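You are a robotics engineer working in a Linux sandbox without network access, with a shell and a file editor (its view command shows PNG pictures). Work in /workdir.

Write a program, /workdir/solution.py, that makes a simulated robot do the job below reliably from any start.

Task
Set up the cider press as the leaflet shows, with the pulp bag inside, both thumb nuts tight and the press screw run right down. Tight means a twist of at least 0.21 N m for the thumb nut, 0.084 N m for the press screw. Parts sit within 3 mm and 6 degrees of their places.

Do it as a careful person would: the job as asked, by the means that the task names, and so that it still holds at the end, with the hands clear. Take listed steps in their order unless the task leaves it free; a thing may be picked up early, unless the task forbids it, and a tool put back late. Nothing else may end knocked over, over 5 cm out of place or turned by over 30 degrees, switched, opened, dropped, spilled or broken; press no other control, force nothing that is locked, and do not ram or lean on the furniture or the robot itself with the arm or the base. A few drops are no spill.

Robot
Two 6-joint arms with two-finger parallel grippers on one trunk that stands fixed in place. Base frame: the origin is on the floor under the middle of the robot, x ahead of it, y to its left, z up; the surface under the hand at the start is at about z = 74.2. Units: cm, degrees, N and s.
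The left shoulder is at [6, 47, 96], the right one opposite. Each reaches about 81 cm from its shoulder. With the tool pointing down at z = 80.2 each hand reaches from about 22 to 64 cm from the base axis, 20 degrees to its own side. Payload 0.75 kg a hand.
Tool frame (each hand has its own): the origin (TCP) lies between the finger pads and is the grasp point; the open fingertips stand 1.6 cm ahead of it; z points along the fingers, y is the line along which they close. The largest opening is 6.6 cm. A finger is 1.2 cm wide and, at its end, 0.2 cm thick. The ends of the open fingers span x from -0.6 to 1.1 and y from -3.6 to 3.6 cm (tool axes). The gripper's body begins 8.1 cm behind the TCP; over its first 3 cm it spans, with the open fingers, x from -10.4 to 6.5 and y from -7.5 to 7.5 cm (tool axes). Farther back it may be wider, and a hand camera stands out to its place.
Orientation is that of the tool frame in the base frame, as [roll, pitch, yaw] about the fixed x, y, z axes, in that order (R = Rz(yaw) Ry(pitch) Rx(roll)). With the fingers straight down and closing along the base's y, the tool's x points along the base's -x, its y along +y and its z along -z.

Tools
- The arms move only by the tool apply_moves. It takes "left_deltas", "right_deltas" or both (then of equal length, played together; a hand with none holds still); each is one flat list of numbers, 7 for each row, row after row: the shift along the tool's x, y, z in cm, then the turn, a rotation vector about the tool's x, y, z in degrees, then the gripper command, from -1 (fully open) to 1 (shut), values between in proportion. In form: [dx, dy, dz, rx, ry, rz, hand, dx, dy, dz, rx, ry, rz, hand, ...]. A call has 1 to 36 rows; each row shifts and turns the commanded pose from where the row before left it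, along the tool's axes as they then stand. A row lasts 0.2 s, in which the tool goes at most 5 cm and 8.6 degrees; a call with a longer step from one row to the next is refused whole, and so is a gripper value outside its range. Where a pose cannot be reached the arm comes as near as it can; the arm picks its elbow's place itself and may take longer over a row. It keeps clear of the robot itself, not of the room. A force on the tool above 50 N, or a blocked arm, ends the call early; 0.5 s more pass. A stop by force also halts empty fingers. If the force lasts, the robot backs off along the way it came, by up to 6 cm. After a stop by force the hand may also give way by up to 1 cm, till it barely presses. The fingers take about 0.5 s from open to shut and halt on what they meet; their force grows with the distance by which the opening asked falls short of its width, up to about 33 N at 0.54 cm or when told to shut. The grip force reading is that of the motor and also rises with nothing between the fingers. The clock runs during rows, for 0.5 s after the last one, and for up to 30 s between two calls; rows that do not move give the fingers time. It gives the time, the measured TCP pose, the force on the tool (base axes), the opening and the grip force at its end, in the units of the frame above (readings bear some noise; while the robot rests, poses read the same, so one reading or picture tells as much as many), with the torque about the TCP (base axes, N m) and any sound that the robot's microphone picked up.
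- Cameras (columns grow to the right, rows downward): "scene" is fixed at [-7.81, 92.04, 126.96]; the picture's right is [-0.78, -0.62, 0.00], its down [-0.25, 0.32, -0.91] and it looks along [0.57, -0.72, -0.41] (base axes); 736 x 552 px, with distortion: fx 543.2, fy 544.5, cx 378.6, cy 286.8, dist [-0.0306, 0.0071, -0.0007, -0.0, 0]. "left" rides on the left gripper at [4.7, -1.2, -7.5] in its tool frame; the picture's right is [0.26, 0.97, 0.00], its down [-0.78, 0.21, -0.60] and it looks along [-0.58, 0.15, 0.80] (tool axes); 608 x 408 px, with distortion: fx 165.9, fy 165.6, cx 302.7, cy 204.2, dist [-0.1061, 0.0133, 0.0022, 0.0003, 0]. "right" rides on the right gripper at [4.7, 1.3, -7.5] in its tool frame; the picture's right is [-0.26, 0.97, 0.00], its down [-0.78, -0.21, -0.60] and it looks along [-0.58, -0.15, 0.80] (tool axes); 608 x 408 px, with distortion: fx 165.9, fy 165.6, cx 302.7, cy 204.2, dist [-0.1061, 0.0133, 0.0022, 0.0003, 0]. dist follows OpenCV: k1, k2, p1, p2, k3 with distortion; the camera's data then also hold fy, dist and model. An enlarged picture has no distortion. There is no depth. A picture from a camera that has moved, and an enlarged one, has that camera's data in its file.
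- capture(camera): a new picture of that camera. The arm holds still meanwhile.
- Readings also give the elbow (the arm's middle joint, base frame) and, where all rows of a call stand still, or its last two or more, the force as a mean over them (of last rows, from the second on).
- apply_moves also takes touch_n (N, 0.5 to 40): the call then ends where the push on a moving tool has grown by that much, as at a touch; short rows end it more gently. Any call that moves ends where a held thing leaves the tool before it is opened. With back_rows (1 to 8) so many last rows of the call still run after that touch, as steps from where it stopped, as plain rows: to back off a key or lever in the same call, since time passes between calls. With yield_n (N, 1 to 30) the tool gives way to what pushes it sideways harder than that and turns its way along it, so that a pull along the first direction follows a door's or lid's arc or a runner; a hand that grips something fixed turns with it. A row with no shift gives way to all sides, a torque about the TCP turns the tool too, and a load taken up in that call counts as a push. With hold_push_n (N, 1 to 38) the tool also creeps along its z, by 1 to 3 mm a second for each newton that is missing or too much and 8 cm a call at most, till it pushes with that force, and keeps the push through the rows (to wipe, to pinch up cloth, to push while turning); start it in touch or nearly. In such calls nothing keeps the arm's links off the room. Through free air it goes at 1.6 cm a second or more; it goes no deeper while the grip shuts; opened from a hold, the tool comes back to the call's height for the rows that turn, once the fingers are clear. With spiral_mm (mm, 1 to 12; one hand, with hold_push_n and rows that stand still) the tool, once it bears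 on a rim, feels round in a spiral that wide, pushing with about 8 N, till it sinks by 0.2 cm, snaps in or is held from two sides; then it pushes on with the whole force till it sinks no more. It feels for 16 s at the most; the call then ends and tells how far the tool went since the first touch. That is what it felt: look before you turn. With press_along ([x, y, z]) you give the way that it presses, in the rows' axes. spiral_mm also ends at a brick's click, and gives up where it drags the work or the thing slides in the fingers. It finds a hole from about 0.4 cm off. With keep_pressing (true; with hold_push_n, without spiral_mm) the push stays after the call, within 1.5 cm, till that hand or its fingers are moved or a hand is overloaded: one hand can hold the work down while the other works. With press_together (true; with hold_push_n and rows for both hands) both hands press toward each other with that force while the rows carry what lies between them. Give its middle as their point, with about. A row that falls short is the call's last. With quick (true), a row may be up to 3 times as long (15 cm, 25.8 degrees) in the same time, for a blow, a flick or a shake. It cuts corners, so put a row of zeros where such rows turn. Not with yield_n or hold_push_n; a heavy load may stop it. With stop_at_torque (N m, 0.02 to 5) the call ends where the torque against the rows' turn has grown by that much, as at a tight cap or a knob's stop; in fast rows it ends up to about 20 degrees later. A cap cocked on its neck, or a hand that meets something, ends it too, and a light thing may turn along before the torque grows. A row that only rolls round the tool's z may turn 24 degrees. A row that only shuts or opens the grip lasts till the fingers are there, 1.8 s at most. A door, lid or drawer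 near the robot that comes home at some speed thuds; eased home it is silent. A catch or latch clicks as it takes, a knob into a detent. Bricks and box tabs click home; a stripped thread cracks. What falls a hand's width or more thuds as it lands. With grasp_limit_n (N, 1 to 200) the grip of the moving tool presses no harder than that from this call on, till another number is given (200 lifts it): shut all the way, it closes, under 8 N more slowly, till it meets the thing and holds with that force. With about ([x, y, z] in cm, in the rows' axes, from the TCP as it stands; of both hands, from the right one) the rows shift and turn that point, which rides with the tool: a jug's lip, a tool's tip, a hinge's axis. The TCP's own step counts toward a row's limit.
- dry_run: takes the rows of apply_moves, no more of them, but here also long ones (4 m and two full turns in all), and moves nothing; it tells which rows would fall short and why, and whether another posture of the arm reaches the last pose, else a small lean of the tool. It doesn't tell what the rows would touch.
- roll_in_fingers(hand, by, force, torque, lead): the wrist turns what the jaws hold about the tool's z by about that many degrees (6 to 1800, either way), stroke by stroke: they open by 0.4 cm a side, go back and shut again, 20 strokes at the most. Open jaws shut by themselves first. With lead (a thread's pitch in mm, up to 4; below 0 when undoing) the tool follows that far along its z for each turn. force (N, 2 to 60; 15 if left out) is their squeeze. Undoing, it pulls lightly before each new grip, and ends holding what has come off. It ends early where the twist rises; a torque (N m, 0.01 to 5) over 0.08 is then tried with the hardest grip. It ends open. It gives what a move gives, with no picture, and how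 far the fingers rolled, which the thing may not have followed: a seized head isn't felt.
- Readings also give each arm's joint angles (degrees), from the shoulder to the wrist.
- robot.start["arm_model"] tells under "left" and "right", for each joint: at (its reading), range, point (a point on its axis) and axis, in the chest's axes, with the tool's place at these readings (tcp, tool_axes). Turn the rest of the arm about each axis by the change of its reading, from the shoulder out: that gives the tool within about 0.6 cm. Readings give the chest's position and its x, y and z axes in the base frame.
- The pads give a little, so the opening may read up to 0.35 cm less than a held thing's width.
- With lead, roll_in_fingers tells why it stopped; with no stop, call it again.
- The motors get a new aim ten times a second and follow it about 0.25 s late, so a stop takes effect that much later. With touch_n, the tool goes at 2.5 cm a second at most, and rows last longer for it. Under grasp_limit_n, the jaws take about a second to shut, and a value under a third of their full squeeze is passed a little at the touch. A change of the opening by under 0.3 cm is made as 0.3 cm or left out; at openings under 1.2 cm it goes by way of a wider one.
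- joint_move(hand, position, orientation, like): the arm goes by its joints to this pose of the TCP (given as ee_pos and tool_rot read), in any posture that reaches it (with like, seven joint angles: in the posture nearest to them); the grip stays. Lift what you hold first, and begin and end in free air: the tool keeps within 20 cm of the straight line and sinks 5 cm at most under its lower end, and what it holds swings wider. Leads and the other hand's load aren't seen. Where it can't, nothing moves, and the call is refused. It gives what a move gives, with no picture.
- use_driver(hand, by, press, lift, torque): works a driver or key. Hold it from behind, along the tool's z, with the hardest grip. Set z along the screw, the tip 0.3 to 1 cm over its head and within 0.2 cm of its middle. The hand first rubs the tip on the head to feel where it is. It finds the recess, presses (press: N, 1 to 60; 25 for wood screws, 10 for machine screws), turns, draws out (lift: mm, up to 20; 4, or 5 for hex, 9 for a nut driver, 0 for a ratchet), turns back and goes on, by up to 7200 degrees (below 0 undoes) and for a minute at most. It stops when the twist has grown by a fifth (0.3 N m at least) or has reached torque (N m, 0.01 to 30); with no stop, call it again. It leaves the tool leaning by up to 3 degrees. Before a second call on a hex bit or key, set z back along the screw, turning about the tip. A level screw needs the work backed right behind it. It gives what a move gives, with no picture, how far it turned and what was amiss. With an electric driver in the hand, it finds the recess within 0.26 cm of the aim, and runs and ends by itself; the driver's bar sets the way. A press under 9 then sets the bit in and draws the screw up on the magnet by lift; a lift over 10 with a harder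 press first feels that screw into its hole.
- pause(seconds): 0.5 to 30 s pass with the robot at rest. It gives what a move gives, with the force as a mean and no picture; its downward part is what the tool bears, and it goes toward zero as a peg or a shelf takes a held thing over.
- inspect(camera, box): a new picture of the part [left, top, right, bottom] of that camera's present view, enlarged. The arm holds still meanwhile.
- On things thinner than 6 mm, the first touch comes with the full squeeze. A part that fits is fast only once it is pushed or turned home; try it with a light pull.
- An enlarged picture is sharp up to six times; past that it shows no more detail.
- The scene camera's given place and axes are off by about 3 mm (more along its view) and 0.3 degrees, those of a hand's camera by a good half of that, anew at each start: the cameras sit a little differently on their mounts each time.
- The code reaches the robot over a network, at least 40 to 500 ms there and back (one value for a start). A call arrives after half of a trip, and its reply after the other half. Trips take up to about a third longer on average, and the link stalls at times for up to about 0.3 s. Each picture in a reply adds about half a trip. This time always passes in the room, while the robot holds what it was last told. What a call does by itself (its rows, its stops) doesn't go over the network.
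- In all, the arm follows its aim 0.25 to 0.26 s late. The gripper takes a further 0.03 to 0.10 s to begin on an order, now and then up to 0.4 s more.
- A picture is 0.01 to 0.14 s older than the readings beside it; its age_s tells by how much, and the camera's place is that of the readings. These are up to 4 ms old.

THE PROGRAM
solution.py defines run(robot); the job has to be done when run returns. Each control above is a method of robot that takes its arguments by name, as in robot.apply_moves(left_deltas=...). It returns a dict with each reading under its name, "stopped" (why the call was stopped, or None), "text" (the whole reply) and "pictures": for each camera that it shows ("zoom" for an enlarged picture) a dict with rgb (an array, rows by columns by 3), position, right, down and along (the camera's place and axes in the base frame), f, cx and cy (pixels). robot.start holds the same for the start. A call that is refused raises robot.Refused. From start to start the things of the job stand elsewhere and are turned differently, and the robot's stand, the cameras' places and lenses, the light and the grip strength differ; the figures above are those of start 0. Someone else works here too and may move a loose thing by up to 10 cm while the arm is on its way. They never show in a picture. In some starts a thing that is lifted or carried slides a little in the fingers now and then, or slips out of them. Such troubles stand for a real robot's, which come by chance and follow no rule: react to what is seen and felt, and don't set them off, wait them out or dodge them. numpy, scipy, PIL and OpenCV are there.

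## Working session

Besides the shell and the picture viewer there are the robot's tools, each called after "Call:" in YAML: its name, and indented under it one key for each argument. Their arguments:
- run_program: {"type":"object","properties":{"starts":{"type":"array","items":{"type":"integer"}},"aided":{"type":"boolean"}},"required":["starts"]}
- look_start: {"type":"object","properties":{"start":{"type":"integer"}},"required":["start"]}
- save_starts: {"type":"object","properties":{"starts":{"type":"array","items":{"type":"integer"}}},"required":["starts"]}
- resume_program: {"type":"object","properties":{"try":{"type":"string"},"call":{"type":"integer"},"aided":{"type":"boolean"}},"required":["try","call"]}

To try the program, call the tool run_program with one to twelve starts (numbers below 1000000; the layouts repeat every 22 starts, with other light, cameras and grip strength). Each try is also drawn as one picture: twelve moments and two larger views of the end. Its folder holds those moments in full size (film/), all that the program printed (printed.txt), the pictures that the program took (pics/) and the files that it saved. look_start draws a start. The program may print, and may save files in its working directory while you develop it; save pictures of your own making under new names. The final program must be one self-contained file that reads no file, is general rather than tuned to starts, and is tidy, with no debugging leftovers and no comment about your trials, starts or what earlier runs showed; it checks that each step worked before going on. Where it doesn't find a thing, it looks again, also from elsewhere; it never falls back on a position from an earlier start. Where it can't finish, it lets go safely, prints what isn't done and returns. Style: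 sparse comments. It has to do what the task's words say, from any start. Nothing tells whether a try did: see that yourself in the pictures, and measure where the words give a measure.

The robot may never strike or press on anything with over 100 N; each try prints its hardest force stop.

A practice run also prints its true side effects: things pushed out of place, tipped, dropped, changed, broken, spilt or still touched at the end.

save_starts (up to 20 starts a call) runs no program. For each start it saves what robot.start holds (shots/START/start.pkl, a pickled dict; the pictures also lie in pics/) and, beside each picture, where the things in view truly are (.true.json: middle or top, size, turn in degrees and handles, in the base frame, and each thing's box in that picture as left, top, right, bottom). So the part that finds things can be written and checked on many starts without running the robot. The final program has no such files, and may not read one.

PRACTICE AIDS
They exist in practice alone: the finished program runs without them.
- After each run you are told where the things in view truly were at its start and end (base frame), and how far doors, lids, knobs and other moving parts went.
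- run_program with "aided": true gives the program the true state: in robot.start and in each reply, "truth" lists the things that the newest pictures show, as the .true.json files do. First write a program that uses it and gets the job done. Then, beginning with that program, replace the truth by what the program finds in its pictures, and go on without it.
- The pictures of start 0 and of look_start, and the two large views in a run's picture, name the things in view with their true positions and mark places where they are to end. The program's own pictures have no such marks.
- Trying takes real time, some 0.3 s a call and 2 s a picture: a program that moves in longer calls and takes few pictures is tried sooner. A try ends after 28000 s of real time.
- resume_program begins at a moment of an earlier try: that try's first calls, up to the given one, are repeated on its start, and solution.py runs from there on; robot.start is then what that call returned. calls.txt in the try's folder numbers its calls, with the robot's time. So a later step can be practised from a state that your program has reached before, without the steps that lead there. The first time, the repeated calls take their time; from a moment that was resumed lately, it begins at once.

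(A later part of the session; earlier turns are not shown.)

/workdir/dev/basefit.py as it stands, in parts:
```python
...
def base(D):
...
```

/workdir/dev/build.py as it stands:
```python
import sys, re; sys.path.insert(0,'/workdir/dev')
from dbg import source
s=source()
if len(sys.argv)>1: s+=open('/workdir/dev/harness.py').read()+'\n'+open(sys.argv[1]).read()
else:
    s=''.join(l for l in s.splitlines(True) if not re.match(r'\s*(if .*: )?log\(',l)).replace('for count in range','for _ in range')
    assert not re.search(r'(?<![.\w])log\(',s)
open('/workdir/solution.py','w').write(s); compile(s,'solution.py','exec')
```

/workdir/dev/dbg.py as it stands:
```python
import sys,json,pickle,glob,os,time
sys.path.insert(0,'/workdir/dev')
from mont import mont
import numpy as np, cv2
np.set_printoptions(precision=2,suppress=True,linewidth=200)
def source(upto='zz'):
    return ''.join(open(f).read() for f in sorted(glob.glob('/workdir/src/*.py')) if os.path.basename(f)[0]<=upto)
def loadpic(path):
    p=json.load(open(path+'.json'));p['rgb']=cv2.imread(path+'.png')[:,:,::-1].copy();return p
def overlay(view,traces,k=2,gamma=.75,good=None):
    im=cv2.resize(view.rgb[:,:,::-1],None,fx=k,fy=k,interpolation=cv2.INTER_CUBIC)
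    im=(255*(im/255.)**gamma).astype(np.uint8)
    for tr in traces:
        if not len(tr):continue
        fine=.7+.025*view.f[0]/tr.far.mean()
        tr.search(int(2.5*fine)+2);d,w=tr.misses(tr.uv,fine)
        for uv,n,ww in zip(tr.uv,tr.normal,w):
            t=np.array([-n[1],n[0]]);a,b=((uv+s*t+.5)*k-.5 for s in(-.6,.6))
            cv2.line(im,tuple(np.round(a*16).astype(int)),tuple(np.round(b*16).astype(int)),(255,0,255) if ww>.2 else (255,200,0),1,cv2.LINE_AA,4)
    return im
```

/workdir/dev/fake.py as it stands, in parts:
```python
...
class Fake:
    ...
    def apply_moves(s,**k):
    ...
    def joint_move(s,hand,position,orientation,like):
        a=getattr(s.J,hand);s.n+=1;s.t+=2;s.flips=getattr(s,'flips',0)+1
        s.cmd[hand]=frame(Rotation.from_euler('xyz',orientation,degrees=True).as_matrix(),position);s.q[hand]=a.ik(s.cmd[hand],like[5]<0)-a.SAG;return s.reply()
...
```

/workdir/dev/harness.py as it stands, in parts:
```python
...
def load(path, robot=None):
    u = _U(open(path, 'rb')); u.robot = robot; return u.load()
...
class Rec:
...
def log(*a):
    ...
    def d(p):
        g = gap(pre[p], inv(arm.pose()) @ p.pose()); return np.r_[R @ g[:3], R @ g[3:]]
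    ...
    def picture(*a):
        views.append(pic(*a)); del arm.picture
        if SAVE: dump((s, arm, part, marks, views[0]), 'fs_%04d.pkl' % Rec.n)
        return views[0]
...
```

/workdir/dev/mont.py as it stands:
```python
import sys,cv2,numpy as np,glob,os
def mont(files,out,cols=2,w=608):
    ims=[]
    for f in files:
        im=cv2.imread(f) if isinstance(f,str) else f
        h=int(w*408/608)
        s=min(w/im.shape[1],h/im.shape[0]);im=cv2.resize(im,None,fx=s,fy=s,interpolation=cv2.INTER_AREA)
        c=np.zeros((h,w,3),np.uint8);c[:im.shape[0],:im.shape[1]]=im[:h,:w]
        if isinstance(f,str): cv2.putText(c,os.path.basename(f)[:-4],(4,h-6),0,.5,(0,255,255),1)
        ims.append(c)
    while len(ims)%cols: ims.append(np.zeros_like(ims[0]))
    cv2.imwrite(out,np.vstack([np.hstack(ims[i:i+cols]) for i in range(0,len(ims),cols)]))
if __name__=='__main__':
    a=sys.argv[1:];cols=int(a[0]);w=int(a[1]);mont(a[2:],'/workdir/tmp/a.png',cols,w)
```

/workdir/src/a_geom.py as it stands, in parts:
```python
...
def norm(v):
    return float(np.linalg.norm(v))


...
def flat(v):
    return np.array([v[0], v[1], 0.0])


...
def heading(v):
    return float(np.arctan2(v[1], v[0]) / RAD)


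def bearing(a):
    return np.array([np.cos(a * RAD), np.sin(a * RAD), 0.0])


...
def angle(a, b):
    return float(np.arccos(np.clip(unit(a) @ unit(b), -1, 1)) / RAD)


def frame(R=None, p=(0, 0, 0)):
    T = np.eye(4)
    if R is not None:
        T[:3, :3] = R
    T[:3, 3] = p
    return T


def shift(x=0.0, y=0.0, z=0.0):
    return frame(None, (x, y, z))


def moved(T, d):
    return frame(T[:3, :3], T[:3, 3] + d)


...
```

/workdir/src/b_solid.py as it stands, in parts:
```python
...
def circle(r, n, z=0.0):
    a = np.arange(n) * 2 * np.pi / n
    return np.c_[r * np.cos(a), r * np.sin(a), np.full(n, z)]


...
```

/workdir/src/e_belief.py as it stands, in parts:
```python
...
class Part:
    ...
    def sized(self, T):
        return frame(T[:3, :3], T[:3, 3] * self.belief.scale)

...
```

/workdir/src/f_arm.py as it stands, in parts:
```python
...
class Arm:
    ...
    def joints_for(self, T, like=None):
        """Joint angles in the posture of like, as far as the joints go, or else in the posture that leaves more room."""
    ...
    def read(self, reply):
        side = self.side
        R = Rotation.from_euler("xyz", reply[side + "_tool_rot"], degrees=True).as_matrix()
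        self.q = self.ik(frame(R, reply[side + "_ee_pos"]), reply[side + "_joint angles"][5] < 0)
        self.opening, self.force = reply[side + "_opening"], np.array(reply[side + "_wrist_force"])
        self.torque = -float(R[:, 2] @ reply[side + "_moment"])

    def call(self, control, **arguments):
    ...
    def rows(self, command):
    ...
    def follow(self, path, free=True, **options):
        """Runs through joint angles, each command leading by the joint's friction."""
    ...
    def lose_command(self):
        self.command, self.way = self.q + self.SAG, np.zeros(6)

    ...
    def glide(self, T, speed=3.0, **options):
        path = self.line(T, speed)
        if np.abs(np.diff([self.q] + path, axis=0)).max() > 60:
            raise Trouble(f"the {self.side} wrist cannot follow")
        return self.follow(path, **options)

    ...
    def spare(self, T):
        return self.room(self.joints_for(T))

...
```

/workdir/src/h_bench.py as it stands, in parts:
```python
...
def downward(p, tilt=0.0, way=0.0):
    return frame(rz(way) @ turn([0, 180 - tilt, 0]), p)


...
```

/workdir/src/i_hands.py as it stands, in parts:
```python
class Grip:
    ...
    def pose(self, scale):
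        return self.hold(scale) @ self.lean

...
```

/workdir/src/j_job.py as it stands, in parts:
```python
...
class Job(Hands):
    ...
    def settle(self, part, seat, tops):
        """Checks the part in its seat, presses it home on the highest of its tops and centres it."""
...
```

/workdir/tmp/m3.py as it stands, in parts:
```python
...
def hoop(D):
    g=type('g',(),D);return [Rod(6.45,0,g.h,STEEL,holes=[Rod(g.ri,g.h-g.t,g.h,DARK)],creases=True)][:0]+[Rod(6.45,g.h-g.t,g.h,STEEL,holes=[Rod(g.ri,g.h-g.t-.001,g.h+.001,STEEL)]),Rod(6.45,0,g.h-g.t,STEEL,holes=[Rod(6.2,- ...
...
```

View /workdir/tmp/a.png

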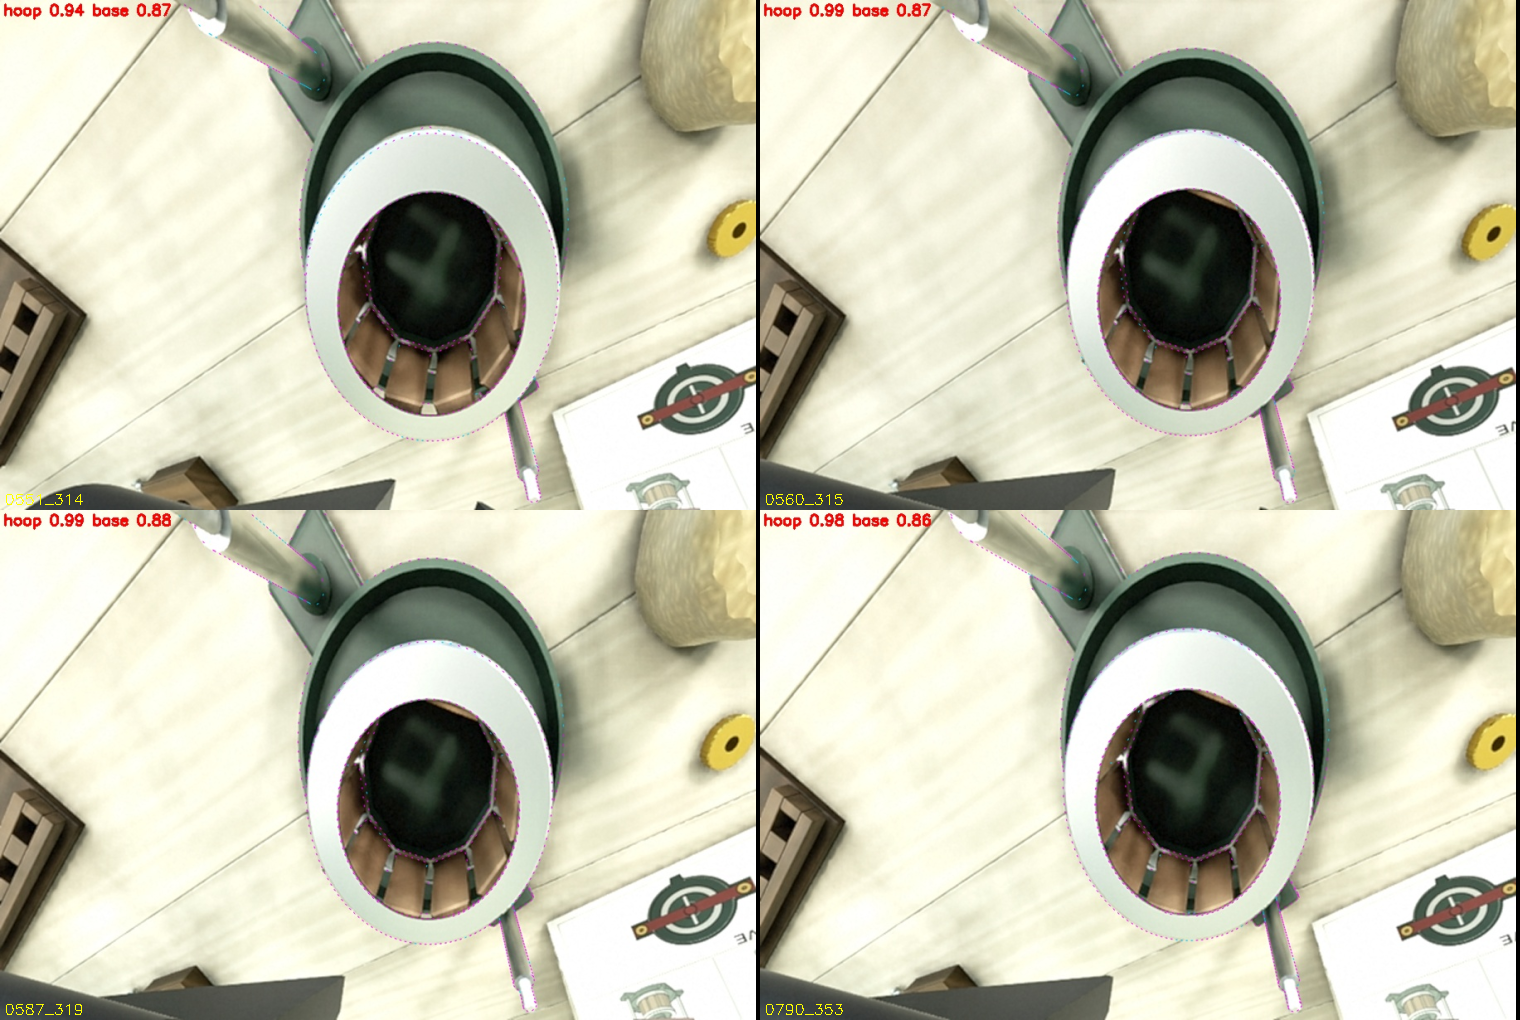

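```bash
cd /workdir && cat > solution.py <<'E'
import numpy as np, cv2
from scipy.spatial.transform import Rotation as Ro
def run(robot):
    last=[robot.start]
    def R(): return Ro.from_euler('xyz',last[0]['left_tool_rot'],degrees=True).as_matrix()
    def look(tag):
        P=robot.capture(camera='scene')['pictures']['scene']
        p=np.array(last[0]['left_ee_pos'])+R()@[0,0,3]-P['position']; z=p@P['along']
        u=P['cx']+P['f']*(p@P['right'])/z; v=P['cy']+P['f']*(p@P['down'])/z
        r=robot.inspect(camera='scene',box=[int(u-61),int(v-46),int(u+61),int(v+46)])
        cv2.imwrite('z_%s.png'%tag,r['pictures']['zoom']['rgb'][...,::-1])
        print(tag,[(t['name'][-5:],np.round(t['centre'],2).tolist(),t['tilt']) for t in r['truth'] if 'hoop' in t['name'] or 'stave' in t['name'] and (t['centre'][2]>82.6 or t['tilt']>2)])
    def go(d,w=(0,0,0),n=10):
        A=R(); rows=[]
        for k in range(n):
            rows+=[*map(float,A.T@d/n),*map(float,A.T@w/n),1]; A=Ro.from_rotvec(np.array(w)/n,degrees=True).as_matrix()@A
        last[0]=robot.apply_moves(left_deltas=rows); print(last[0]['left_ee_pos'],last[0]['stopped'])
    go(np.array([0,0,20.]),n=20); look('a')
    ax=np.array([0.8,0.6,0])
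    go(np.array([-6,8,6.]),ax*60,20); look('b')
    go(np.array([-3,4,6.]),ax*30,12); look('c')
    go(np.array([0,0,3.]),ax*20,10); look('d')
E
```

```text
(no output)
```

Call:
resume_program:
  try: "035_start127"
  call: 556
  aided: true

```text
start 127: the program ran to its end; ended at 1071 s after 12 calls; force stops 0; side effects: cp hoop is still touched; picture: runs/037_start127/film.png
truly, at the start (base frame, cm): press base middle [65.0, 10.1, 83.5], turned 79.0 degrees; oak stave middle [34.0, -3.0, 80.9], turned -103.0 degrees; oak stave middle [32.7, -8.3, 80.9], turned -103.0 degrees; oak stave middle [31.5, -13.5, 80.9], turned -103.0 degrees; oak stave middle [30.3, -18.8, 80.9], turned -103.0 degrees; oak stave middle [29.0, -24.1, 80.9], turned -103.0 degrees; oak stave middle [41.5, -4.8, 80.9], turned -103.0 degrees; oak stave middle [40.3, -10.0, 80.9], turned -103.0 degrees; oak stave middle [39.0, -15.3, 80.9], turned -103.0 degrees; oak stave middle [37.8, -20.6, 80.9], turned -103.0 degrees; oak stave middle [36.6, -25.9, 80.9], turned -103.0 degrees; top hoop middle [57.7, 58.5, 75.0], turned 24.0 degrees; pulp bag middle [66.7, 35.6, 80.1], turned 9.0 degrees; pressing plate middle [51.9, 33.5, 75.5], turned -5.0 degrees; crossbeam middle [39.5, 50.4, 75.0], turned 90.0 degrees; thumb nut middle [39.0, 20.1, 74.8], turned 89.0 degrees
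truly, at the end (base frame, cm): press base middle [45.1, 15.7, 83.5], turned 38.0 degrees; oak stave middle [39.5, 17.7, 82.4], turned 74.0 degrees; oak stave middle [44.4, 21.6, 82.4], turned 2.0 degrees; oak stave middle [49.6, 18.1, 82.4], turned -70.0 degrees; oak stave middle [47.9, 12.1, 82.4], turned -142.0 degrees; oak stave middle [41.7, 11.8, 82.4], turned 146.0 degrees; oak stave middle [39.6, 14.4, 82.4], turned -69.0 degrees; oak stave middle [41.3, 20.5, 82.4], turned 38.0 degrees; oak stave middle [46.4, 22.2, 102.2], turned -28.0 degrees; oak stave middle [49.7, 14.8, 82.4], turned -105.0 degrees; oak stave middle [44.8, 11.0, 82.4], turned 2.0 degrees; top hoop middle [44.0, 17.0, 108.3], turned -14.0 degrees; pulp bag middle [66.7, 35.6, 80.1], turned 9.0 degrees; pressing plate middle [51.9, 33.5, 75.5], turned -5.0 degrees; crossbeam middle [39.5, 50.4, 75.0], turned 90.0 degrees; thumb nut middle [34.2, 37.2, 74.8], turned 108.0 degrees
[46.75, 21.74, 109.72] None
a [('stave', [41.7, 11.8, 82.4], 180), ('stave', [47.9, 20.5, 101.9], 2), (' hoop', [45.0, 16.1, 108.3], 3)]
[45.98, 22.64, 110.45] None
b [('stave', [41.7, 11.8, 82.4], 180), ('stave', [46.5, 22.0, 102.5], 5), (' hoop', [44.1, 17.0, 108.7], 4)]
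[45.91, 22.64, 110.16] None
c [('stave', [41.7, 11.8, 82.4], 180), ('stave', [46.4, 22.1, 102.2], 6), (' hoop', [44.0, 17.0, 108.3], 5)]
[45.91, 22.65, 110.15] None
d [('stave', [41.7, 11.8, 82.4], 180), ('stave', [46.4, 22.2, 102.2], 6), (' hoop', [44.0, 17.0, 108.3], 5)]
```

```bash
cd /workdir && cat > solution.py <<'E'
import numpy as np, cv2
from scipy.spatial.transform import Rotation as Ro
def run(robot):
    def jm(h,p,tilt,way,roll=0):
        R=Ro.from_euler('z',way,degrees=True)*Ro.from_euler('y',180-tilt,degrees=True)*Ro.from_euler('z',roll,degrees=True)
        try: r=robot.joint_move(hand=h,position=p,orientation=R.as_euler('xyz',degrees=True).tolist()); print(r[h+'_ee_pos'],r['stopped'])
        except robot.Refused as e: print('refused',e)
    def look(tag):
        for cam in ('right','left'):
            r=robot.inspect(camera=cam,box=[190,20,450,194]) if cam=='right' else robot.inspect(camera='scene',box=[200,100,520,340])
            cv2.imwrite('z_%s_%s.png'%(tag,cam),r['pictures']['zoom']['rgb'][...,::-1])
        print(tag,[(t['name'][-5:],np.round(t['centre'],2).tolist(),t['tilt']) for t in r['truth'] if 'hoop' in t['name'] or 'stave' in t['name'] and abs(t['centre'][2]-82.4)>.2])
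    robot.apply_moves(left_deltas=[0,0,-1.2,0,0,0,1]*22)
    jm('right',[42,4,104],100,75); look('a')
    jm('right',[42,9,106],115,65); look('b')
    robot.apply_moves(left_deltas=[0,0,0,0,0,-6,1]*12); look('c')
E
```

```text
(no output)
```

Call:
resume_program:
  try: "035_start127"
  call: 556
  aided: true

```text
start 127: the program ran to its end; ended at 1071 s after 10 calls; force stops 0; side effects: cp hoop is still touched; picture: runs/038_start127/film.png
truly, at the start (base frame, cm): press base middle [65.0, 10.1, 83.5], turned 79.0 degrees; oak stave middle [34.0, -3.0, 80.9], turned -103.0 degrees; oak stave middle [32.7, -8.3, 80.9], turned -103.0 degrees; oak stave middle [31.5, -13.5, 80.9], turned -103.0 degrees; oak stave middle [30.3, -18.8, 80.9], turned -103.0 degrees; oak stave middle [29.0, -24.1, 80.9], turned -103.0 degrees; oak stave middle [41.5, -4.8, 80.9], turned -103.0 degrees; oak stave middle [40.3, -10.0, 80.9], turned -103.0 degrees; oak stave middle [39.0, -15.3, 80.9], turned -103.0 degrees; oak stave middle [37.8, -20.6, 80.9], turned -103.0 degrees; oak stave middle [36.6, -25.9, 80.9], turned -103.0 degrees; top hoop middle [57.7, 58.5, 75.0], turned 24.0 degrees; pulp bag middle [66.7, 35.6, 80.1], turned 9.0 degrees; pressing plate middle [51.9, 33.5, 75.5], turned -5.0 degrees; crossbeam middle [39.5, 50.4, 75.0], turned 90.0 degrees; thumb nut middle [39.0, 20.1, 74.8], turned 89.0 degrees
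truly, at the end (base frame, cm): press base middle [45.1, 15.7, 83.5], turned 38.0 degrees; oak stave middle [39.5, 17.7, 82.4], turned 74.0 degrees; oak stave middle [44.4, 21.6, 82.4], turned 2.0 degrees; oak stave middle [49.6, 18.1, 82.4], turned -70.0 degrees; oak stave middle [47.9, 12.1, 82.4], turned -142.0 degrees; oak stave middle [41.7, 11.8, 82.4], turned 146.0 degrees; oak stave middle [39.6, 14.4, 82.4], turned -69.0 degrees; oak stave middle [41.3, 20.5, 82.4], turned 38.0 degrees; oak stave middle [48.8, 23.0, 103.3], turned 43.0 degrees; oak stave middle [49.7, 14.8, 82.4], turned -105.0 degrees; oak stave middle [44.8, 11.0, 82.4], turned 2.0 degrees; top hoop middle [52.1, 18.7, 109.5], turned 58.0 degrees; pulp bag middle [66.7, 35.6, 80.1], turned 9.0 degrees; pressing plate middle [51.9, 33.5, 75.5], turned -5.0 degrees; crossbeam middle [39.5, 50.4, 75.0], turned 90.0 degrees; thumb nut middle [34.2, 37.2, 74.8], turned 108.0 degrees
refused it found no way there; nothing moved
a [('stave', [48.5, 21.2, 104.5], 2), (' hoop', [45.6, 16.9, 110.9], 3)]
refused it found no way there; nothing moved
b [('stave', [48.5, 21.2, 104.5], 2), (' hoop', [45.6, 16.9, 110.9], 3)]
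c [('stave', [48.8, 23.0, 103.3], 3), (' hoop', [52.1, 18.7, 109.5], 3)]
```

```bash
cd /workdir && cat > tmp/m_h.py <<'E'
def run(robot):
    r0=robot; robot=Rec(robot); J=load('/workdir/runs/035_start127/cp_0530_s9.pkl',robot)
    for a in J.belief.arms: a.read(r0.start); a.lose_command()
    J.left.grip=1; R=J.right
    J.left.glide(moved(J.left.pose(),[0,0,24]),1.2)
    c=J.left.pose()[:3,3]+[-1,-3,-2]
    for k,p in enumerate(([36,6,99],[44,6,100],[41,11,102])):
        Ts=[downward(p,t,heading(c-p)+s)@frame(rz(a)) for t in (60,75,90) for a in (-160,160,-130,130) for s in (-20,0,20)]
        T=max(Ts,key=lambda T:min(R.spare(T),8)-angle((T@R.lens)[:3,2],c-(T@R.lens)[:3,3])/20)
        R.follow(R.arc(R.joints_for(T)))
        cv2.imwrite('z_%d.png'%k,R.picture(c+circle(8,8),5).pic['rgb'][...,::-1])
    print([(t['name'][-5:],np.round(t['centre'],2).tolist(),t['tilt']) for t in Rec.truth if 'hoop' in t['name'] or 'stave' in t['name'] and abs(t['centre'][2]-82.4)>.2])
E
python3 dev/build.py tmp/m_h.py
```

```text
(no output)
```

Call:
resume_program:
  try: "035_start127"
  call: 556
  aided: true

```text
start 127: the program ran to its end; ended at 1087 s after 11 calls; force stops 0; side effects: cp hoop is still touched; picture: runs/039_start127/film.png
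truly, at the start (base frame, cm): press base middle [65.0, 10.1, 83.5], turned 79.0 degrees; oak stave middle [34.0, -3.0, 80.9], turned -103.0 degrees; oak stave middle [32.7, -8.3, 80.9], turned -103.0 degrees; oak stave middle [31.5, -13.5, 80.9], turned -103.0 degrees; oak stave middle [30.3, -18.8, 80.9], turned -103.0 degrees; oak stave middle [29.0, -24.1, 80.9], turned -103.0 degrees; oak stave middle [41.5, -4.8, 80.9], turned -103.0 degrees; oak stave middle [40.3, -10.0, 80.9], turned -103.0 degrees; oak stave middle [39.0, -15.3, 80.9], turned -103.0 degrees; oak stave middle [37.8, -20.6, 80.9], turned -103.0 degrees; oak stave middle [36.6, -25.9, 80.9], turned -103.0 degrees; top hoop middle [57.7, 58.5, 75.0], turned 24.0 degrees; pulp bag middle [66.7, 35.6, 80.1], turned 9.0 degrees; pressing plate middle [51.9, 33.5, 75.5], turned -5.0 degrees; crossbeam middle [39.5, 50.4, 75.0], turned 90.0 degrees; thumb nut middle [39.0, 20.1, 74.8], turned 89.0 degrees
truly, at the end (base frame, cm): press base middle [45.0, 15.9, 83.5], turned 38.0 degrees; oak stave middle [39.4, 18.0, 82.4], turned 74.0 degrees; oak stave middle [44.4, 21.8, 82.4], turned 1.0 degrees; oak stave middle [49.5, 18.2, 82.4], turned -70.0 degrees; oak stave middle [47.8, 12.2, 82.4], turned -142.0 degrees; oak stave middle [41.5, 12.0, 82.4], turned 146.0 degrees; oak stave middle [39.5, 14.7, 82.4], turned -70.0 degrees; oak stave middle [41.3, 20.7, 82.4], turned 38.0 degrees; oak stave middle [49.5, 19.7, 106.0], turned -33.0 degrees; oak stave middle [49.6, 15.0, 82.4], turned -106.0 degrees; oak stave middle [44.7, 11.2, 82.4], turned 2.0 degrees; top hoop middle [45.9, 15.7, 112.3], turned -18.0 degrees; pulp bag middle [66.7, 35.6, 80.1], turned 9.0 degrees; pressing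 plate middle [51.9, 33.5, 75.5], turned -5.0 degrees; crossbeam middle [39.5, 50.4, 75.0], turned 90.0 degrees; thumb nut middle [34.2, 37.2, 74.8], turned 108.0 degrees
[('stave', [49.5, 19.7, 106.0], 7), (' hoop', [45.9, 15.7, 112.3], 7)]
```

```bash
cd /workdir && python3 dev/mont.py 2 760 runs/039_start127/z_?.png runs/037_start127/z_a.png
```

```text
(no output)
```

View /workdir/tmp/a.png

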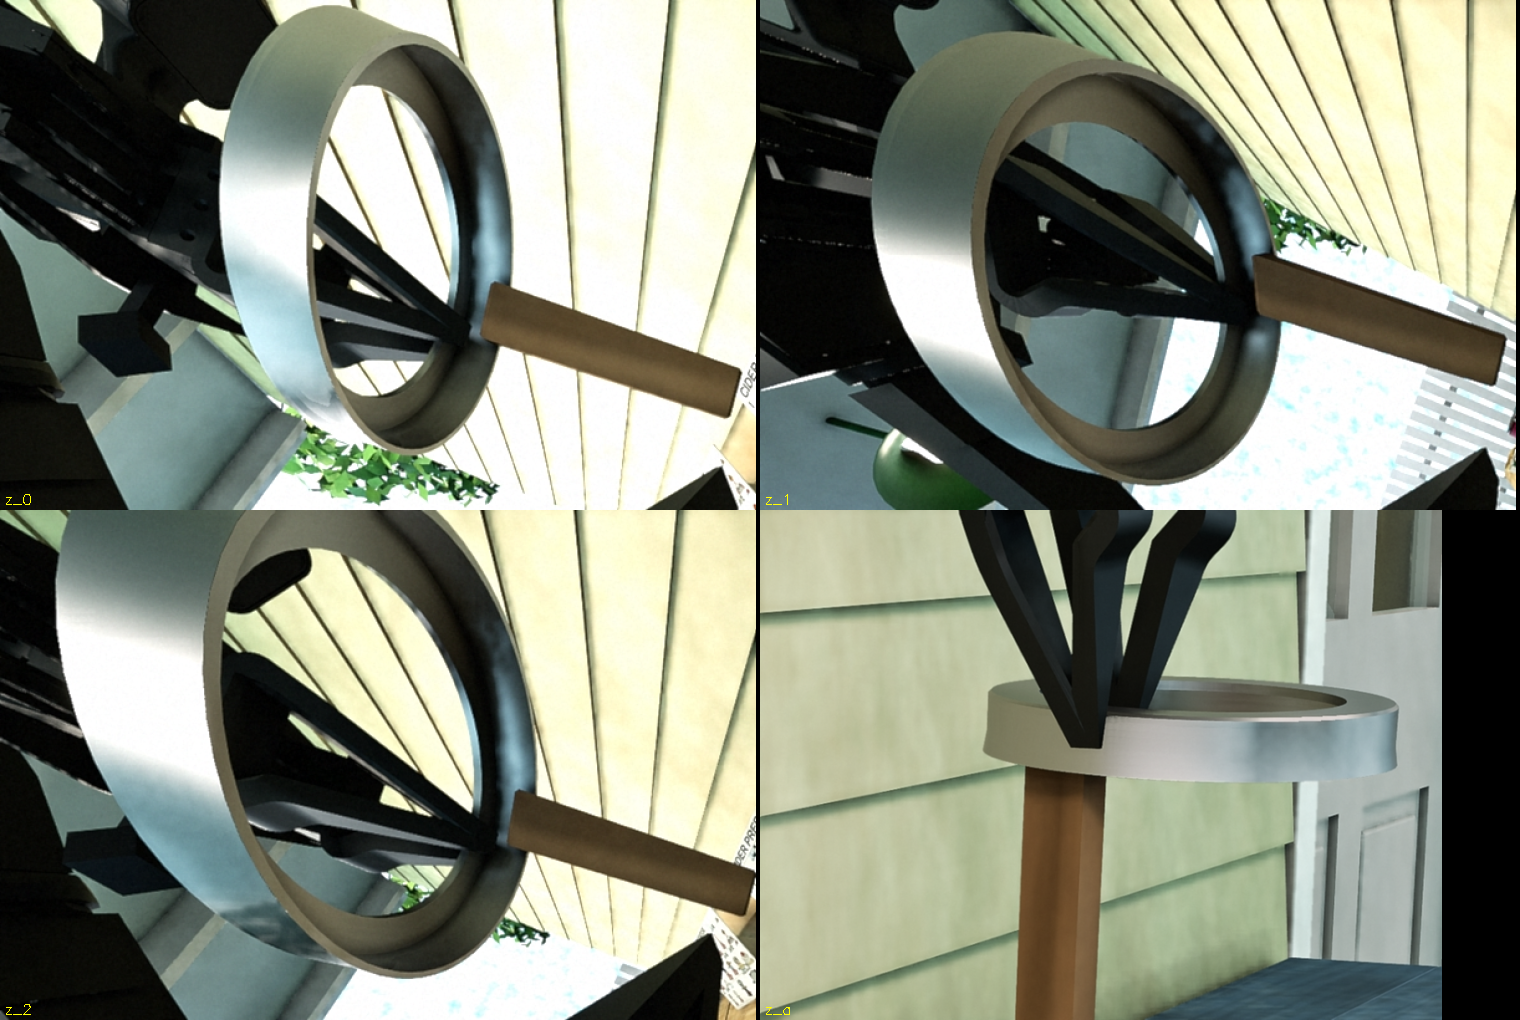

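```bash
cd /workdir && cat > solution.py <<'E'
import numpy as np
def run(robot):
    def go(rows):
        r=robot.apply_moves(left_deltas=rows); T=robot.capture(camera='scene')['truth']
        print(rows[2],rows[6],r['left_ee_pos'],r['left_wrist_force'],[(np.round(t['centre'],2).tolist(),t['tilt']) for t in T if 'hoop' in t['name']],[min(t['tilt'],180-t['tilt']) for t in T if 'stave' in t['name']],[t['centre'][2] for t in T if 'stave' in t['name']][7])
    for k in range(6): go([0,0,0.3,0,0,0,1]*2)
    for k in range(3): go([0,0,-0.6,0,0,0,1]*2)
    go([0,0,0,0,0,0,0.25]); go([0,0,-1,0,0,0,0.25]*4)
E
```

```text
(no output)
```

Call:
resume_program:
  try: "035_start127"
  call: 556
  aided: true

```text
start 127: the program ran to its end; ended at 1077 s after 22 calls; force stops 0; side effects: none; picture: runs/040_start127/film.png
truly, at the start (base frame, cm): press base middle [65.0, 10.1, 83.5], turned 79.0 degrees; oak stave middle [34.0, -3.0, 80.9], turned -103.0 degrees; oak stave middle [32.7, -8.3, 80.9], turned -103.0 degrees; oak stave middle [31.5, -13.5, 80.9], turned -103.0 degrees; oak stave middle [30.3, -18.8, 80.9], turned -103.0 degrees; oak stave middle [29.0, -24.1, 80.9], turned -103.0 degrees; oak stave middle [41.5, -4.8, 80.9], turned -103.0 degrees; oak stave middle [40.3, -10.0, 80.9], turned -103.0 degrees; oak stave middle [39.0, -15.3, 80.9], turned -103.0 degrees; oak stave middle [37.8, -20.6, 80.9], turned -103.0 degrees; oak stave middle [36.6, -25.9, 80.9], turned -103.0 degrees; top hoop middle [57.7, 58.5, 75.0], turned 24.0 degrees; pulp bag middle [66.7, 35.6, 80.1], turned 9.0 degrees; pressing plate middle [51.9, 33.5, 75.5], turned -5.0 degrees; crossbeam middle [39.5, 50.4, 75.0], turned 90.0 degrees; thumb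 nut middle [39.0, 20.1, 74.8], turned 89.0 degrees
truly, at the end (base frame, cm): press base middle [45.1, 15.7, 83.5], turned 38.0 degrees; oak stave middle [39.4, 17.8, 82.4], turned 74.0 degrees; oak stave middle [44.4, 21.5, 82.4], turned 2.0 degrees; oak stave middle [49.4, 17.9, 82.5], turned -70.0 degrees; oak stave middle [47.8, 12.2, 82.4], turned -141.0 degrees; oak stave middle [41.7, 11.8, 82.4], turned 146.0 degrees; oak stave middle [39.6, 14.4, 82.4], turned -69.0 degrees; oak stave middle [41.4, 20.4, 82.4], turned 38.0 degrees; oak stave middle [47.4, 20.5, 82.4], turned -34.0 degrees; oak stave middle [49.5, 14.9, 82.4], turned -106.0 degrees; oak stave middle [44.9, 11.0, 82.4], turned 2.0 degrees; top hoop middle [44.0, 16.0, 87.8], turned -19.0 degrees; pulp bag middle [66.7, 35.6, 80.1], turned 9.0 degrees; pressing plate middle [51.9, 33.5, 75.5], turned -5.0 degrees; crossbeam middle [39.5, 50.4, 75.0], turned 90.0 degrees; thumb nut middle [34.2, 37.2, 74.8], turned 108.0 degrees
0.3 1 [46.55, 21.57, 90.19] [-1.6, 1.1, 7.7] [([44.5, 16.2, 88.7], 1)] [0, 0, 0, 0, 0, 0, 0, 1, 0, 0] 82.4
0.3 1 [46.58, 21.46, 89.96] [-3.1, 2.6, 10.5] [([44.5, 16.1, 88.5], 1)] [0, 0, 0, 0, 0, 0, 0, 1, 0, 0] 82.4
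0.3 1 [46.56, 21.23, 89.67] [-3.8, 2.1, 15.2] [([44.4, 15.9, 88.2], 2)] [0, 2, 2, 0, 0, 0, 1, 3, 0, 0] 82.4
0.3 1 [46.6, 21.25, 89.19] [-3.9, 1.5, 16.1] [([44.4, 15.9, 87.9], 3)] [0, 2, 3, 0, 0, 0, 1, 2, 0, 0] 82.4
0.3 1 [46.79, 21.16, 89.15] [-4.7, 2.1, 21.5] [([44.6, 15.8, 87.9], 3)] [1, 3, 1, 0, 0, 0, 2, 2, 0, 0] 82.4
0.3 1 [47.04, 21.14, 89.15] [-5.9, 4.0, 29.5] [([44.8, 15.7, 87.9], 2)] [2, 3, 0, 0, 0, 0, 3, 3, 0, 0] 82.4
-0.6 1 [46.89, 21.21, 89.13] [-2.0, 0.1, 13.9] [([44.7, 15.8, 87.9], 2)] [1, 2, 0, 0, 0, 0, 2, 2, 0, 0] 82.4
-0.6 1 [46.63, 21.54, 89.13] [-0.6, 0.1, 0.5] [([44.5, 16.2, 87.9], 2)] [0, 1, 0, 0, 0, 0, 0, 1, 0, 0] 82.4
-0.6 1 [46.29, 21.7, 89.41] [-2.1, 0.3, -4.8] [([44.1, 16.4, 88.2], 4)] [0, 0, 2, 2, 0, 0, 0, 3, 2, 0] 82.8
0 0.25 [46.32, 21.69, 89.46] [-1.5, 0.2, -2.1] [([44.0, 16.0, 87.8], 2)] [0, 2, 4, 1, 0, 0, 1, 3, 3, 0] 82.4
-1 0.25 [46.54, 21.87, 92.67] [1.1, -0.6, -1.1] [([44.0, 16.0, 87.8], 2)] [0, 2, 4, 1, 0, 0, 1, 3, 3, 0] 82.4
```

```bash
cd /workdir && cat > tmp/m_h.py <<'E'
def run(robot):
    r0=robot; robot=Rec(robot); J=load('/workdir/runs/035_start127/cp_0530_s9.pkl',robot)
    def go(rows): return robot.apply_moves(left_deltas=rows)
    def show(tag):
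        T=r0.capture(camera='scene')['truth']; b=[t for t in T if 'base' in t['name']][0]; c=np.array(b['centre'])+0.79*J.scale*bearing(b['yaw']+90)
        log('TRUE',tag,[(np.round(t['centre']-c*[1,1,0],2).tolist(),t['tilt']) for t in T if 'hoop' in t['name']],[(min(t['tilt'],180-t['tilt']),round(norm(flat(t['centre']-c))-RING*J.scale,1),round(t['centre'][2]-82.4,1)) for t in T if 'stave' in t['name'] and min(t['tilt'],180-t['tilt'])>0],J.left.opening)
    for k in range(6): go([0,0,0.3,0,0,0,1]*2)
    for k in range(3): go([0,0,-0.6,0,0,0,1]*2)
    go([0,0,0,0,0,0,0.25]); r=go([0,0,-1,0,0,0,0.25]*4)
    for a in J.belief.arms: a.read(r)
    J.left.call('apply_moves',left_deltas=[0,0,-1,0,0,0,0.25]*3,touch_n=0.5); J.left.lose_command(); J.right.lose_command()
    J.left.grip=0.25; show('start')
    f=Arm.fingers
    def fingers(s,*a): show('before'); f(s,*a); show('fingers%s'%(a,))
    Arm.fingers=fingers
    J.hoop.put(J.base,J.base.sized(shift(z=BASKET_TOP-HOOP_HEIGHT)),SEATED)
    try: J.settle(J.hoop,shift(z=BASKET_TOP-HOOP_HEIGHT),circle(5.6,12,HOOP_HEIGHT))
    except Trouble as e: print(e)
    show('end')
E
python3 dev/build.py tmp/m_h.py
```

```text
(no output)
```

Call:
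resume_program:
  try: "035_start127"
  call: 556
  aided: true

```text
start 127: the program ran to its end; ended at 1225 s after 125 calls; force stops 0; side effects: none; picture: runs/041_start127/film.png
truly, at the start (base frame, cm): press base middle [65.0, 10.1, 83.5], turned 79.0 degrees; oak stave middle [34.0, -3.0, 80.9], turned -103.0 degrees; oak stave middle [32.7, -8.3, 80.9], turned -103.0 degrees; oak stave middle [31.5, -13.5, 80.9], turned -103.0 degrees; oak stave middle [30.3, -18.8, 80.9], turned -103.0 degrees; oak stave middle [29.0, -24.1, 80.9], turned -103.0 degrees; oak stave middle [41.5, -4.8, 80.9], turned -103.0 degrees; oak stave middle [40.3, -10.0, 80.9], turned -103.0 degrees; oak stave middle [39.0, -15.3, 80.9], turned -103.0 degrees; oak stave middle [37.8, -20.6, 80.9], turned -103.0 degrees; oak stave middle [36.6, -25.9, 80.9], turned -103.0 degrees; top hoop middle [57.7, 58.5, 75.0], turned 24.0 degrees; pulp bag middle [66.7, 35.6, 80.1], turned 9.0 degrees; pressing plate middle [51.9, 33.5, 75.5], turned -5.0 degrees; crossbeam middle [39.5, 50.4, 75.0], turned 90.0 degrees; thumb nut middle [39.0, 20.1, 74.8], turned 89.0 degrees
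truly, at the end (base frame, cm): press base middle [45.1, 15.7, 83.5], turned 38.0 degrees; oak stave middle [39.5, 17.8, 82.4], turned 74.0 degrees; oak stave middle [44.4, 21.5, 82.4], turned 2.0 degrees; oak stave middle [49.4, 18.0, 82.5], turned -69.0 degrees; oak stave middle [47.9, 12.1, 82.4], turned -141.0 degrees; oak stave middle [41.7, 11.8, 82.4], turned 147.0 degrees; oak stave middle [39.4, 14.3, 82.4], turned -70.0 degrees; oak stave middle [41.3, 20.5, 82.4], turned 38.0 degrees; oak stave middle [47.5, 20.6, 82.4], turned -34.0 degrees; oak stave middle [49.6, 14.9, 82.4], turned -105.0 degrees; oak stave middle [44.8, 10.9, 82.4], turned 2.0 degrees; top hoop middle [44.2, 16.1, 87.6], turned -21.0 degrees; pulp bag middle [66.7, 35.6, 80.1], turned 9.0 degrees; pressing plate middle [51.9, 33.5, 75.5], turned -5.0 degrees; crossbeam middle [39.5, 50.4, 75.0], turned 90.0 degrees; thumb nut middle [34.2, 37.2, 74.8], turned 108.0 degrees
the hoop is not in its seat
```

```bash
cd /workdir && grep "TRUE\|check_seat\| tap " runs/041_start127/log.txt | sed 's/np.float64//g; s/(\(-\?[0-9.]*\))/\1/g; s/\([0-9]\.[0-9][0-9]\)[0-9]*/\1/g' | cut -c1-190
```

```text
#12 t1075 TRUE start [([-0.52, -0.32, 87.6], 0)] [(2, -0.1, 0.0), (4, -0.2, 0.1), (1, 0.1, 0.0), (1, -0.1, 0.0), (3, -0.2, 0.1), (2, -0.2, 0.0)] 2.52
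#14 t1078 check_seat hoop 1 0.97 0.93 [0.49 0.04 1.1 ]
#21 t1089 TRUE before [([-0.52, -0.32, 87.6], 0)] [(2, -0.1, 0.0), (4, -0.2, 0.1), (1, 0.1, 0.0), (1, -0.1, 0.0), (3, -0.2, 0.1), (2, -0.2, 0.0)] 4.62
#22 t1093 TRUE fingers(0, 10) [([-0.42, -0.22, 87.6], 0)] [(1, 0.0, 0.0), (1, -0.1, 0.0), (3, -0.2, 0.0), (1, 0.2, 0.0), (2, 0.2, 0.0), (2, -0.1, 0.0), (2, -0.1, 0.0)] 1.63
#22 t1093 TRUE before [([-0.42, -0.22, 87.6], 0)] [(1, 0.0, 0.0), (1, -0.1, 0.0), (3, -0.2, 0.0), (1, 0.2, 0.0), (2, 0.2, 0.0), (2, -0.1, 0.0), (2, -0.1, 0.0)] 1.63
#23 t1095 TRUE fingers(4.63,) [([-0.42, -0.22, 87.6], 0)] [(1, -0.1, 0.0), (3, -0.2, 0.1), (1, 0.0, 0.0), (2, 0.2, 0.0), (2, -0.1, 0.0), (2, -0.1, 0.0)] 4.62
#26 t1099 check_seat hoop 1 0.98 0.92 [0.35 0.02 0.39]
#32 t1110 TRUE before [([-0.42, -0.22, 87.6], 0)] [(1, -0.1, 0.0), (3, -0.2, 0.1), (2, 0.2, 0.0), (2, -0.1, 0.0), (2, -0.1, 0.0)] 4.62
#33 t1113 TRUE fingers(0, 10) [([-0.42, -0.22, 87.6], 0)] [(1, -0.1, 0.0), (3, -0.2, 0.1), (2, 0.2, 0.0), (2, -0.1, 0.0), (2, -0.1, 0.0)] 1.7
#33 t1113 TRUE before [([-0.42, -0.22, 87.6], 0)] [(1, -0.1, 0.0), (3, -0.2, 0.1), (2, 0.2, 0.0), (2, -0.1, 0.0), (2, -0.1, 0.0)] 1.7
#34 t1115 TRUE fingers(4.63,) [([-0.42, -0.22, 87.6], 0)] [(1, -0.1, 0.0), (3, -0.2, 0.1), (1, 0.0, 0.0), (2, 0.2, 0.0), (2, -0.1, 0.0), (2, -0.1, 0.0)] 4.59
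#37 t1120 check_seat hoop 1 0.98 0.92 [0.34 0.03 0.57]
#43 t1129 TRUE before [([-0.42, -0.22, 87.6], 0)] [(1, -0.1, 0.0), (3, -0.2, 0.1), (2, 0.2, 0.0), (2, -0.1, 0.0), (2, -0.1, 0.0)] 4.59
#44 t1133 TRUE fingers(0, 10) [([-0.42, -0.22, 87.6], 0)] [(1, -0.1, 0.0), (3, -0.2, 0.0), (2, 0.2, 0.0), (2, -0.1, 0.0), (2, -0.1, 0.0)] 1.7
#44 t1133 TRUE before [([-0.42, -0.22, 87.6], 0)] [(1, -0.1, 0.0), (3, -0.2, 0.0), (2, 0.2, 0.0), (2, -0.1, 0.0), (2, -0.1, 0.0)] 1.7
#45 t1135 TRUE fingers(4.63,) [([-0.42, -0.22, 87.6], 0)] [(1, -0.1, 0.0), (3, -0.2, 0.1), (2, 0.2, 0.0), (2, -0.1, 0.0), (2, -0.1, 0.0)] 4.59
#48 t1140 check_seat hoop 1 0.99 0.92 [0.34 0.01 0.3 ]
#54 t1150 TRUE before [([-0.42, -0.22, 87.6], 0)] [(1, -0.1, 0.0), (3, -0.2, 0.1), (2, 0.2, 0.0), (2, -0.1, 0.0), (2, -0.1, 0.0)] 4.59
#55 t1153 TRUE fingers(0, 10) [([-0.42, -0.22, 87.6], 0)] [(1, -0.1, 0.0), (3, -0.2, 0.0), (2, 0.2, 0.0), (2, -0.1, 0.0), (2, -0.1, 0.0)] 1.67
#55 t1153 TRUE before [([-0.42, -0.22, 87.6], 0)] [(1, -0.1, 0.0), (3, -0.2, 0.0), (2, 0.2, 0.0), (2, -0.1, 0.0), (2, -0.1, 0.0)] 1.67
#56 t1155 TRUE fingers(4.63,) [([-0.42, -0.22, 87.6], 0)] [(1, -0.1, 0.0), (3, -0.2, 0.1), (2, 0.2, 0.0), (2, -0.1, 0.0), (2, -0.1, 0.0)] 4.66
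#59 t1160 check_seat hoop 1 0.98 0.92 [0.35 0.01 0.71]
#70 t1176 TRUE before [([-0.42, -0.22, 87.6], 0)] [(1, -0.1, 0.0), (3, -0.2, 0.1), (2, 0.2, 0.0), (2, -0.1, 0.0), (2, -0.1, 0.0)] 4.66
#71 t1180 TRUE fingers(0, 10) [([-0.42, -0.22, 87.6], 0)] [(1, -0.1, 0.0), (3, -0.2, 0.0), (2, 0.2, 0.0), (2, -0.1, 0.0), (1, -0.1, 0.0)] 1.67
#71 t1180 TRUE before [([-0.42, -0.22, 87.6], 0)] [(1, -0.1, 0.0), (3, -0.2, 0.0), (2, 0.2, 0.0), (2, -0.1, 0.0), (1, -0.1, 0.0)] 1.67
#72 t1182 TRUE fingers(4.63,) [([-0.42, -0.22, 87.6], 0)] [(1, -0.1, 0.0), (3, -0.2, 0.1), (2, 0.2, 0.0), (2, -0.1, 0.0), (2, -0.1, 0.0)] 4.66
#75 t1187 check_seat hoop 1 0.99 0.92 [0.34 0.   0.45]
#81 t1197 TRUE before [([-0.42, -0.22, 87.6], 0)] [(1, -0.1, 0.0), (3, -0.2, 0.1), (2, 0.2, 0.0), (2, -0.1, 0.0), (2, -0.1, 0.0)] 4.66
#82 t1200 TRUE fingers(0, 10) [([-0.42, -0.22, 87.6], 0)] [(1, -0.1, 0.0), (3, -0.2, 0.0), (2, 0.2, 0.0), (2, -0.1, 0.0), (1, -0.1, 0.0)] 1.67
#82 t1200 TRUE before [([-0.42, -0.22, 87.6], 0)] [(1, -0.1, 0.0), (3, -0.2, 0.0), (2, 0.2, 0.0), (2, -0.1, 0.0), (1, -0.1, 0.0)] 1.67
#83 t1202 TRUE fingers(4.63,) [([-0.42, -0.22, 87.6], 0)] [(1, -0.1, 0.0), (3, -0.2, 0.1), (2, 0.2, 0.0), (2, -0.1, 0.0), (2, -0.1, 0.0)] 4.66
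#86 t1207 check_seat hoop 1 0.99 0.93 [0.35 0.01 0.86]
#92 t1217 TRUE before [([-0.42, -0.22, 87.6], 0)] [(1, -0.1, 0.0), (3, -0.2, 0.1), (2, 0.2, 0.0), (2, -0.1, 0.0), (2, -0.1, 0.0)] 4.66
#93 t1220 TRUE fingers(0, 10) [([-0.32, -0.22, 87.6], 0)] [(1, -0.1, 0.0), (3, -0.2, 0.0), (3, 0.3, 0.0), (2, -0.1, 0.0), (1, -0.1, 0.0)] 1.6
#93 t1220 TRUE before [([-0.32, -0.22, 87.6], 0)] [(1, -0.1, 0.0), (3, -0.2, 0.0), (3, 0.3, 0.0), (2, -0.1, 0.0), (1, -0.1, 0.0)] 1.6
#94 t1222 TRUE fingers(4.63,) [([-0.42, -0.22, 87.6], 0)] [(1, -0.1, 0.0), (3, -0.2, 0.1), (3, 0.3, 0.0), (2, -0.1, 0.0), (2, -0.1, 0.0)] 4.59
#95 t1225 TRUE end [([-0.42, -0.22, 87.6], 0)] [(1, -0.1, 0.0), (3, -0.2, 0.1), (3, 0.3, 0.0), (2, -0.1, 0.0), (2, -0.1, 0.0)] 4.59
```

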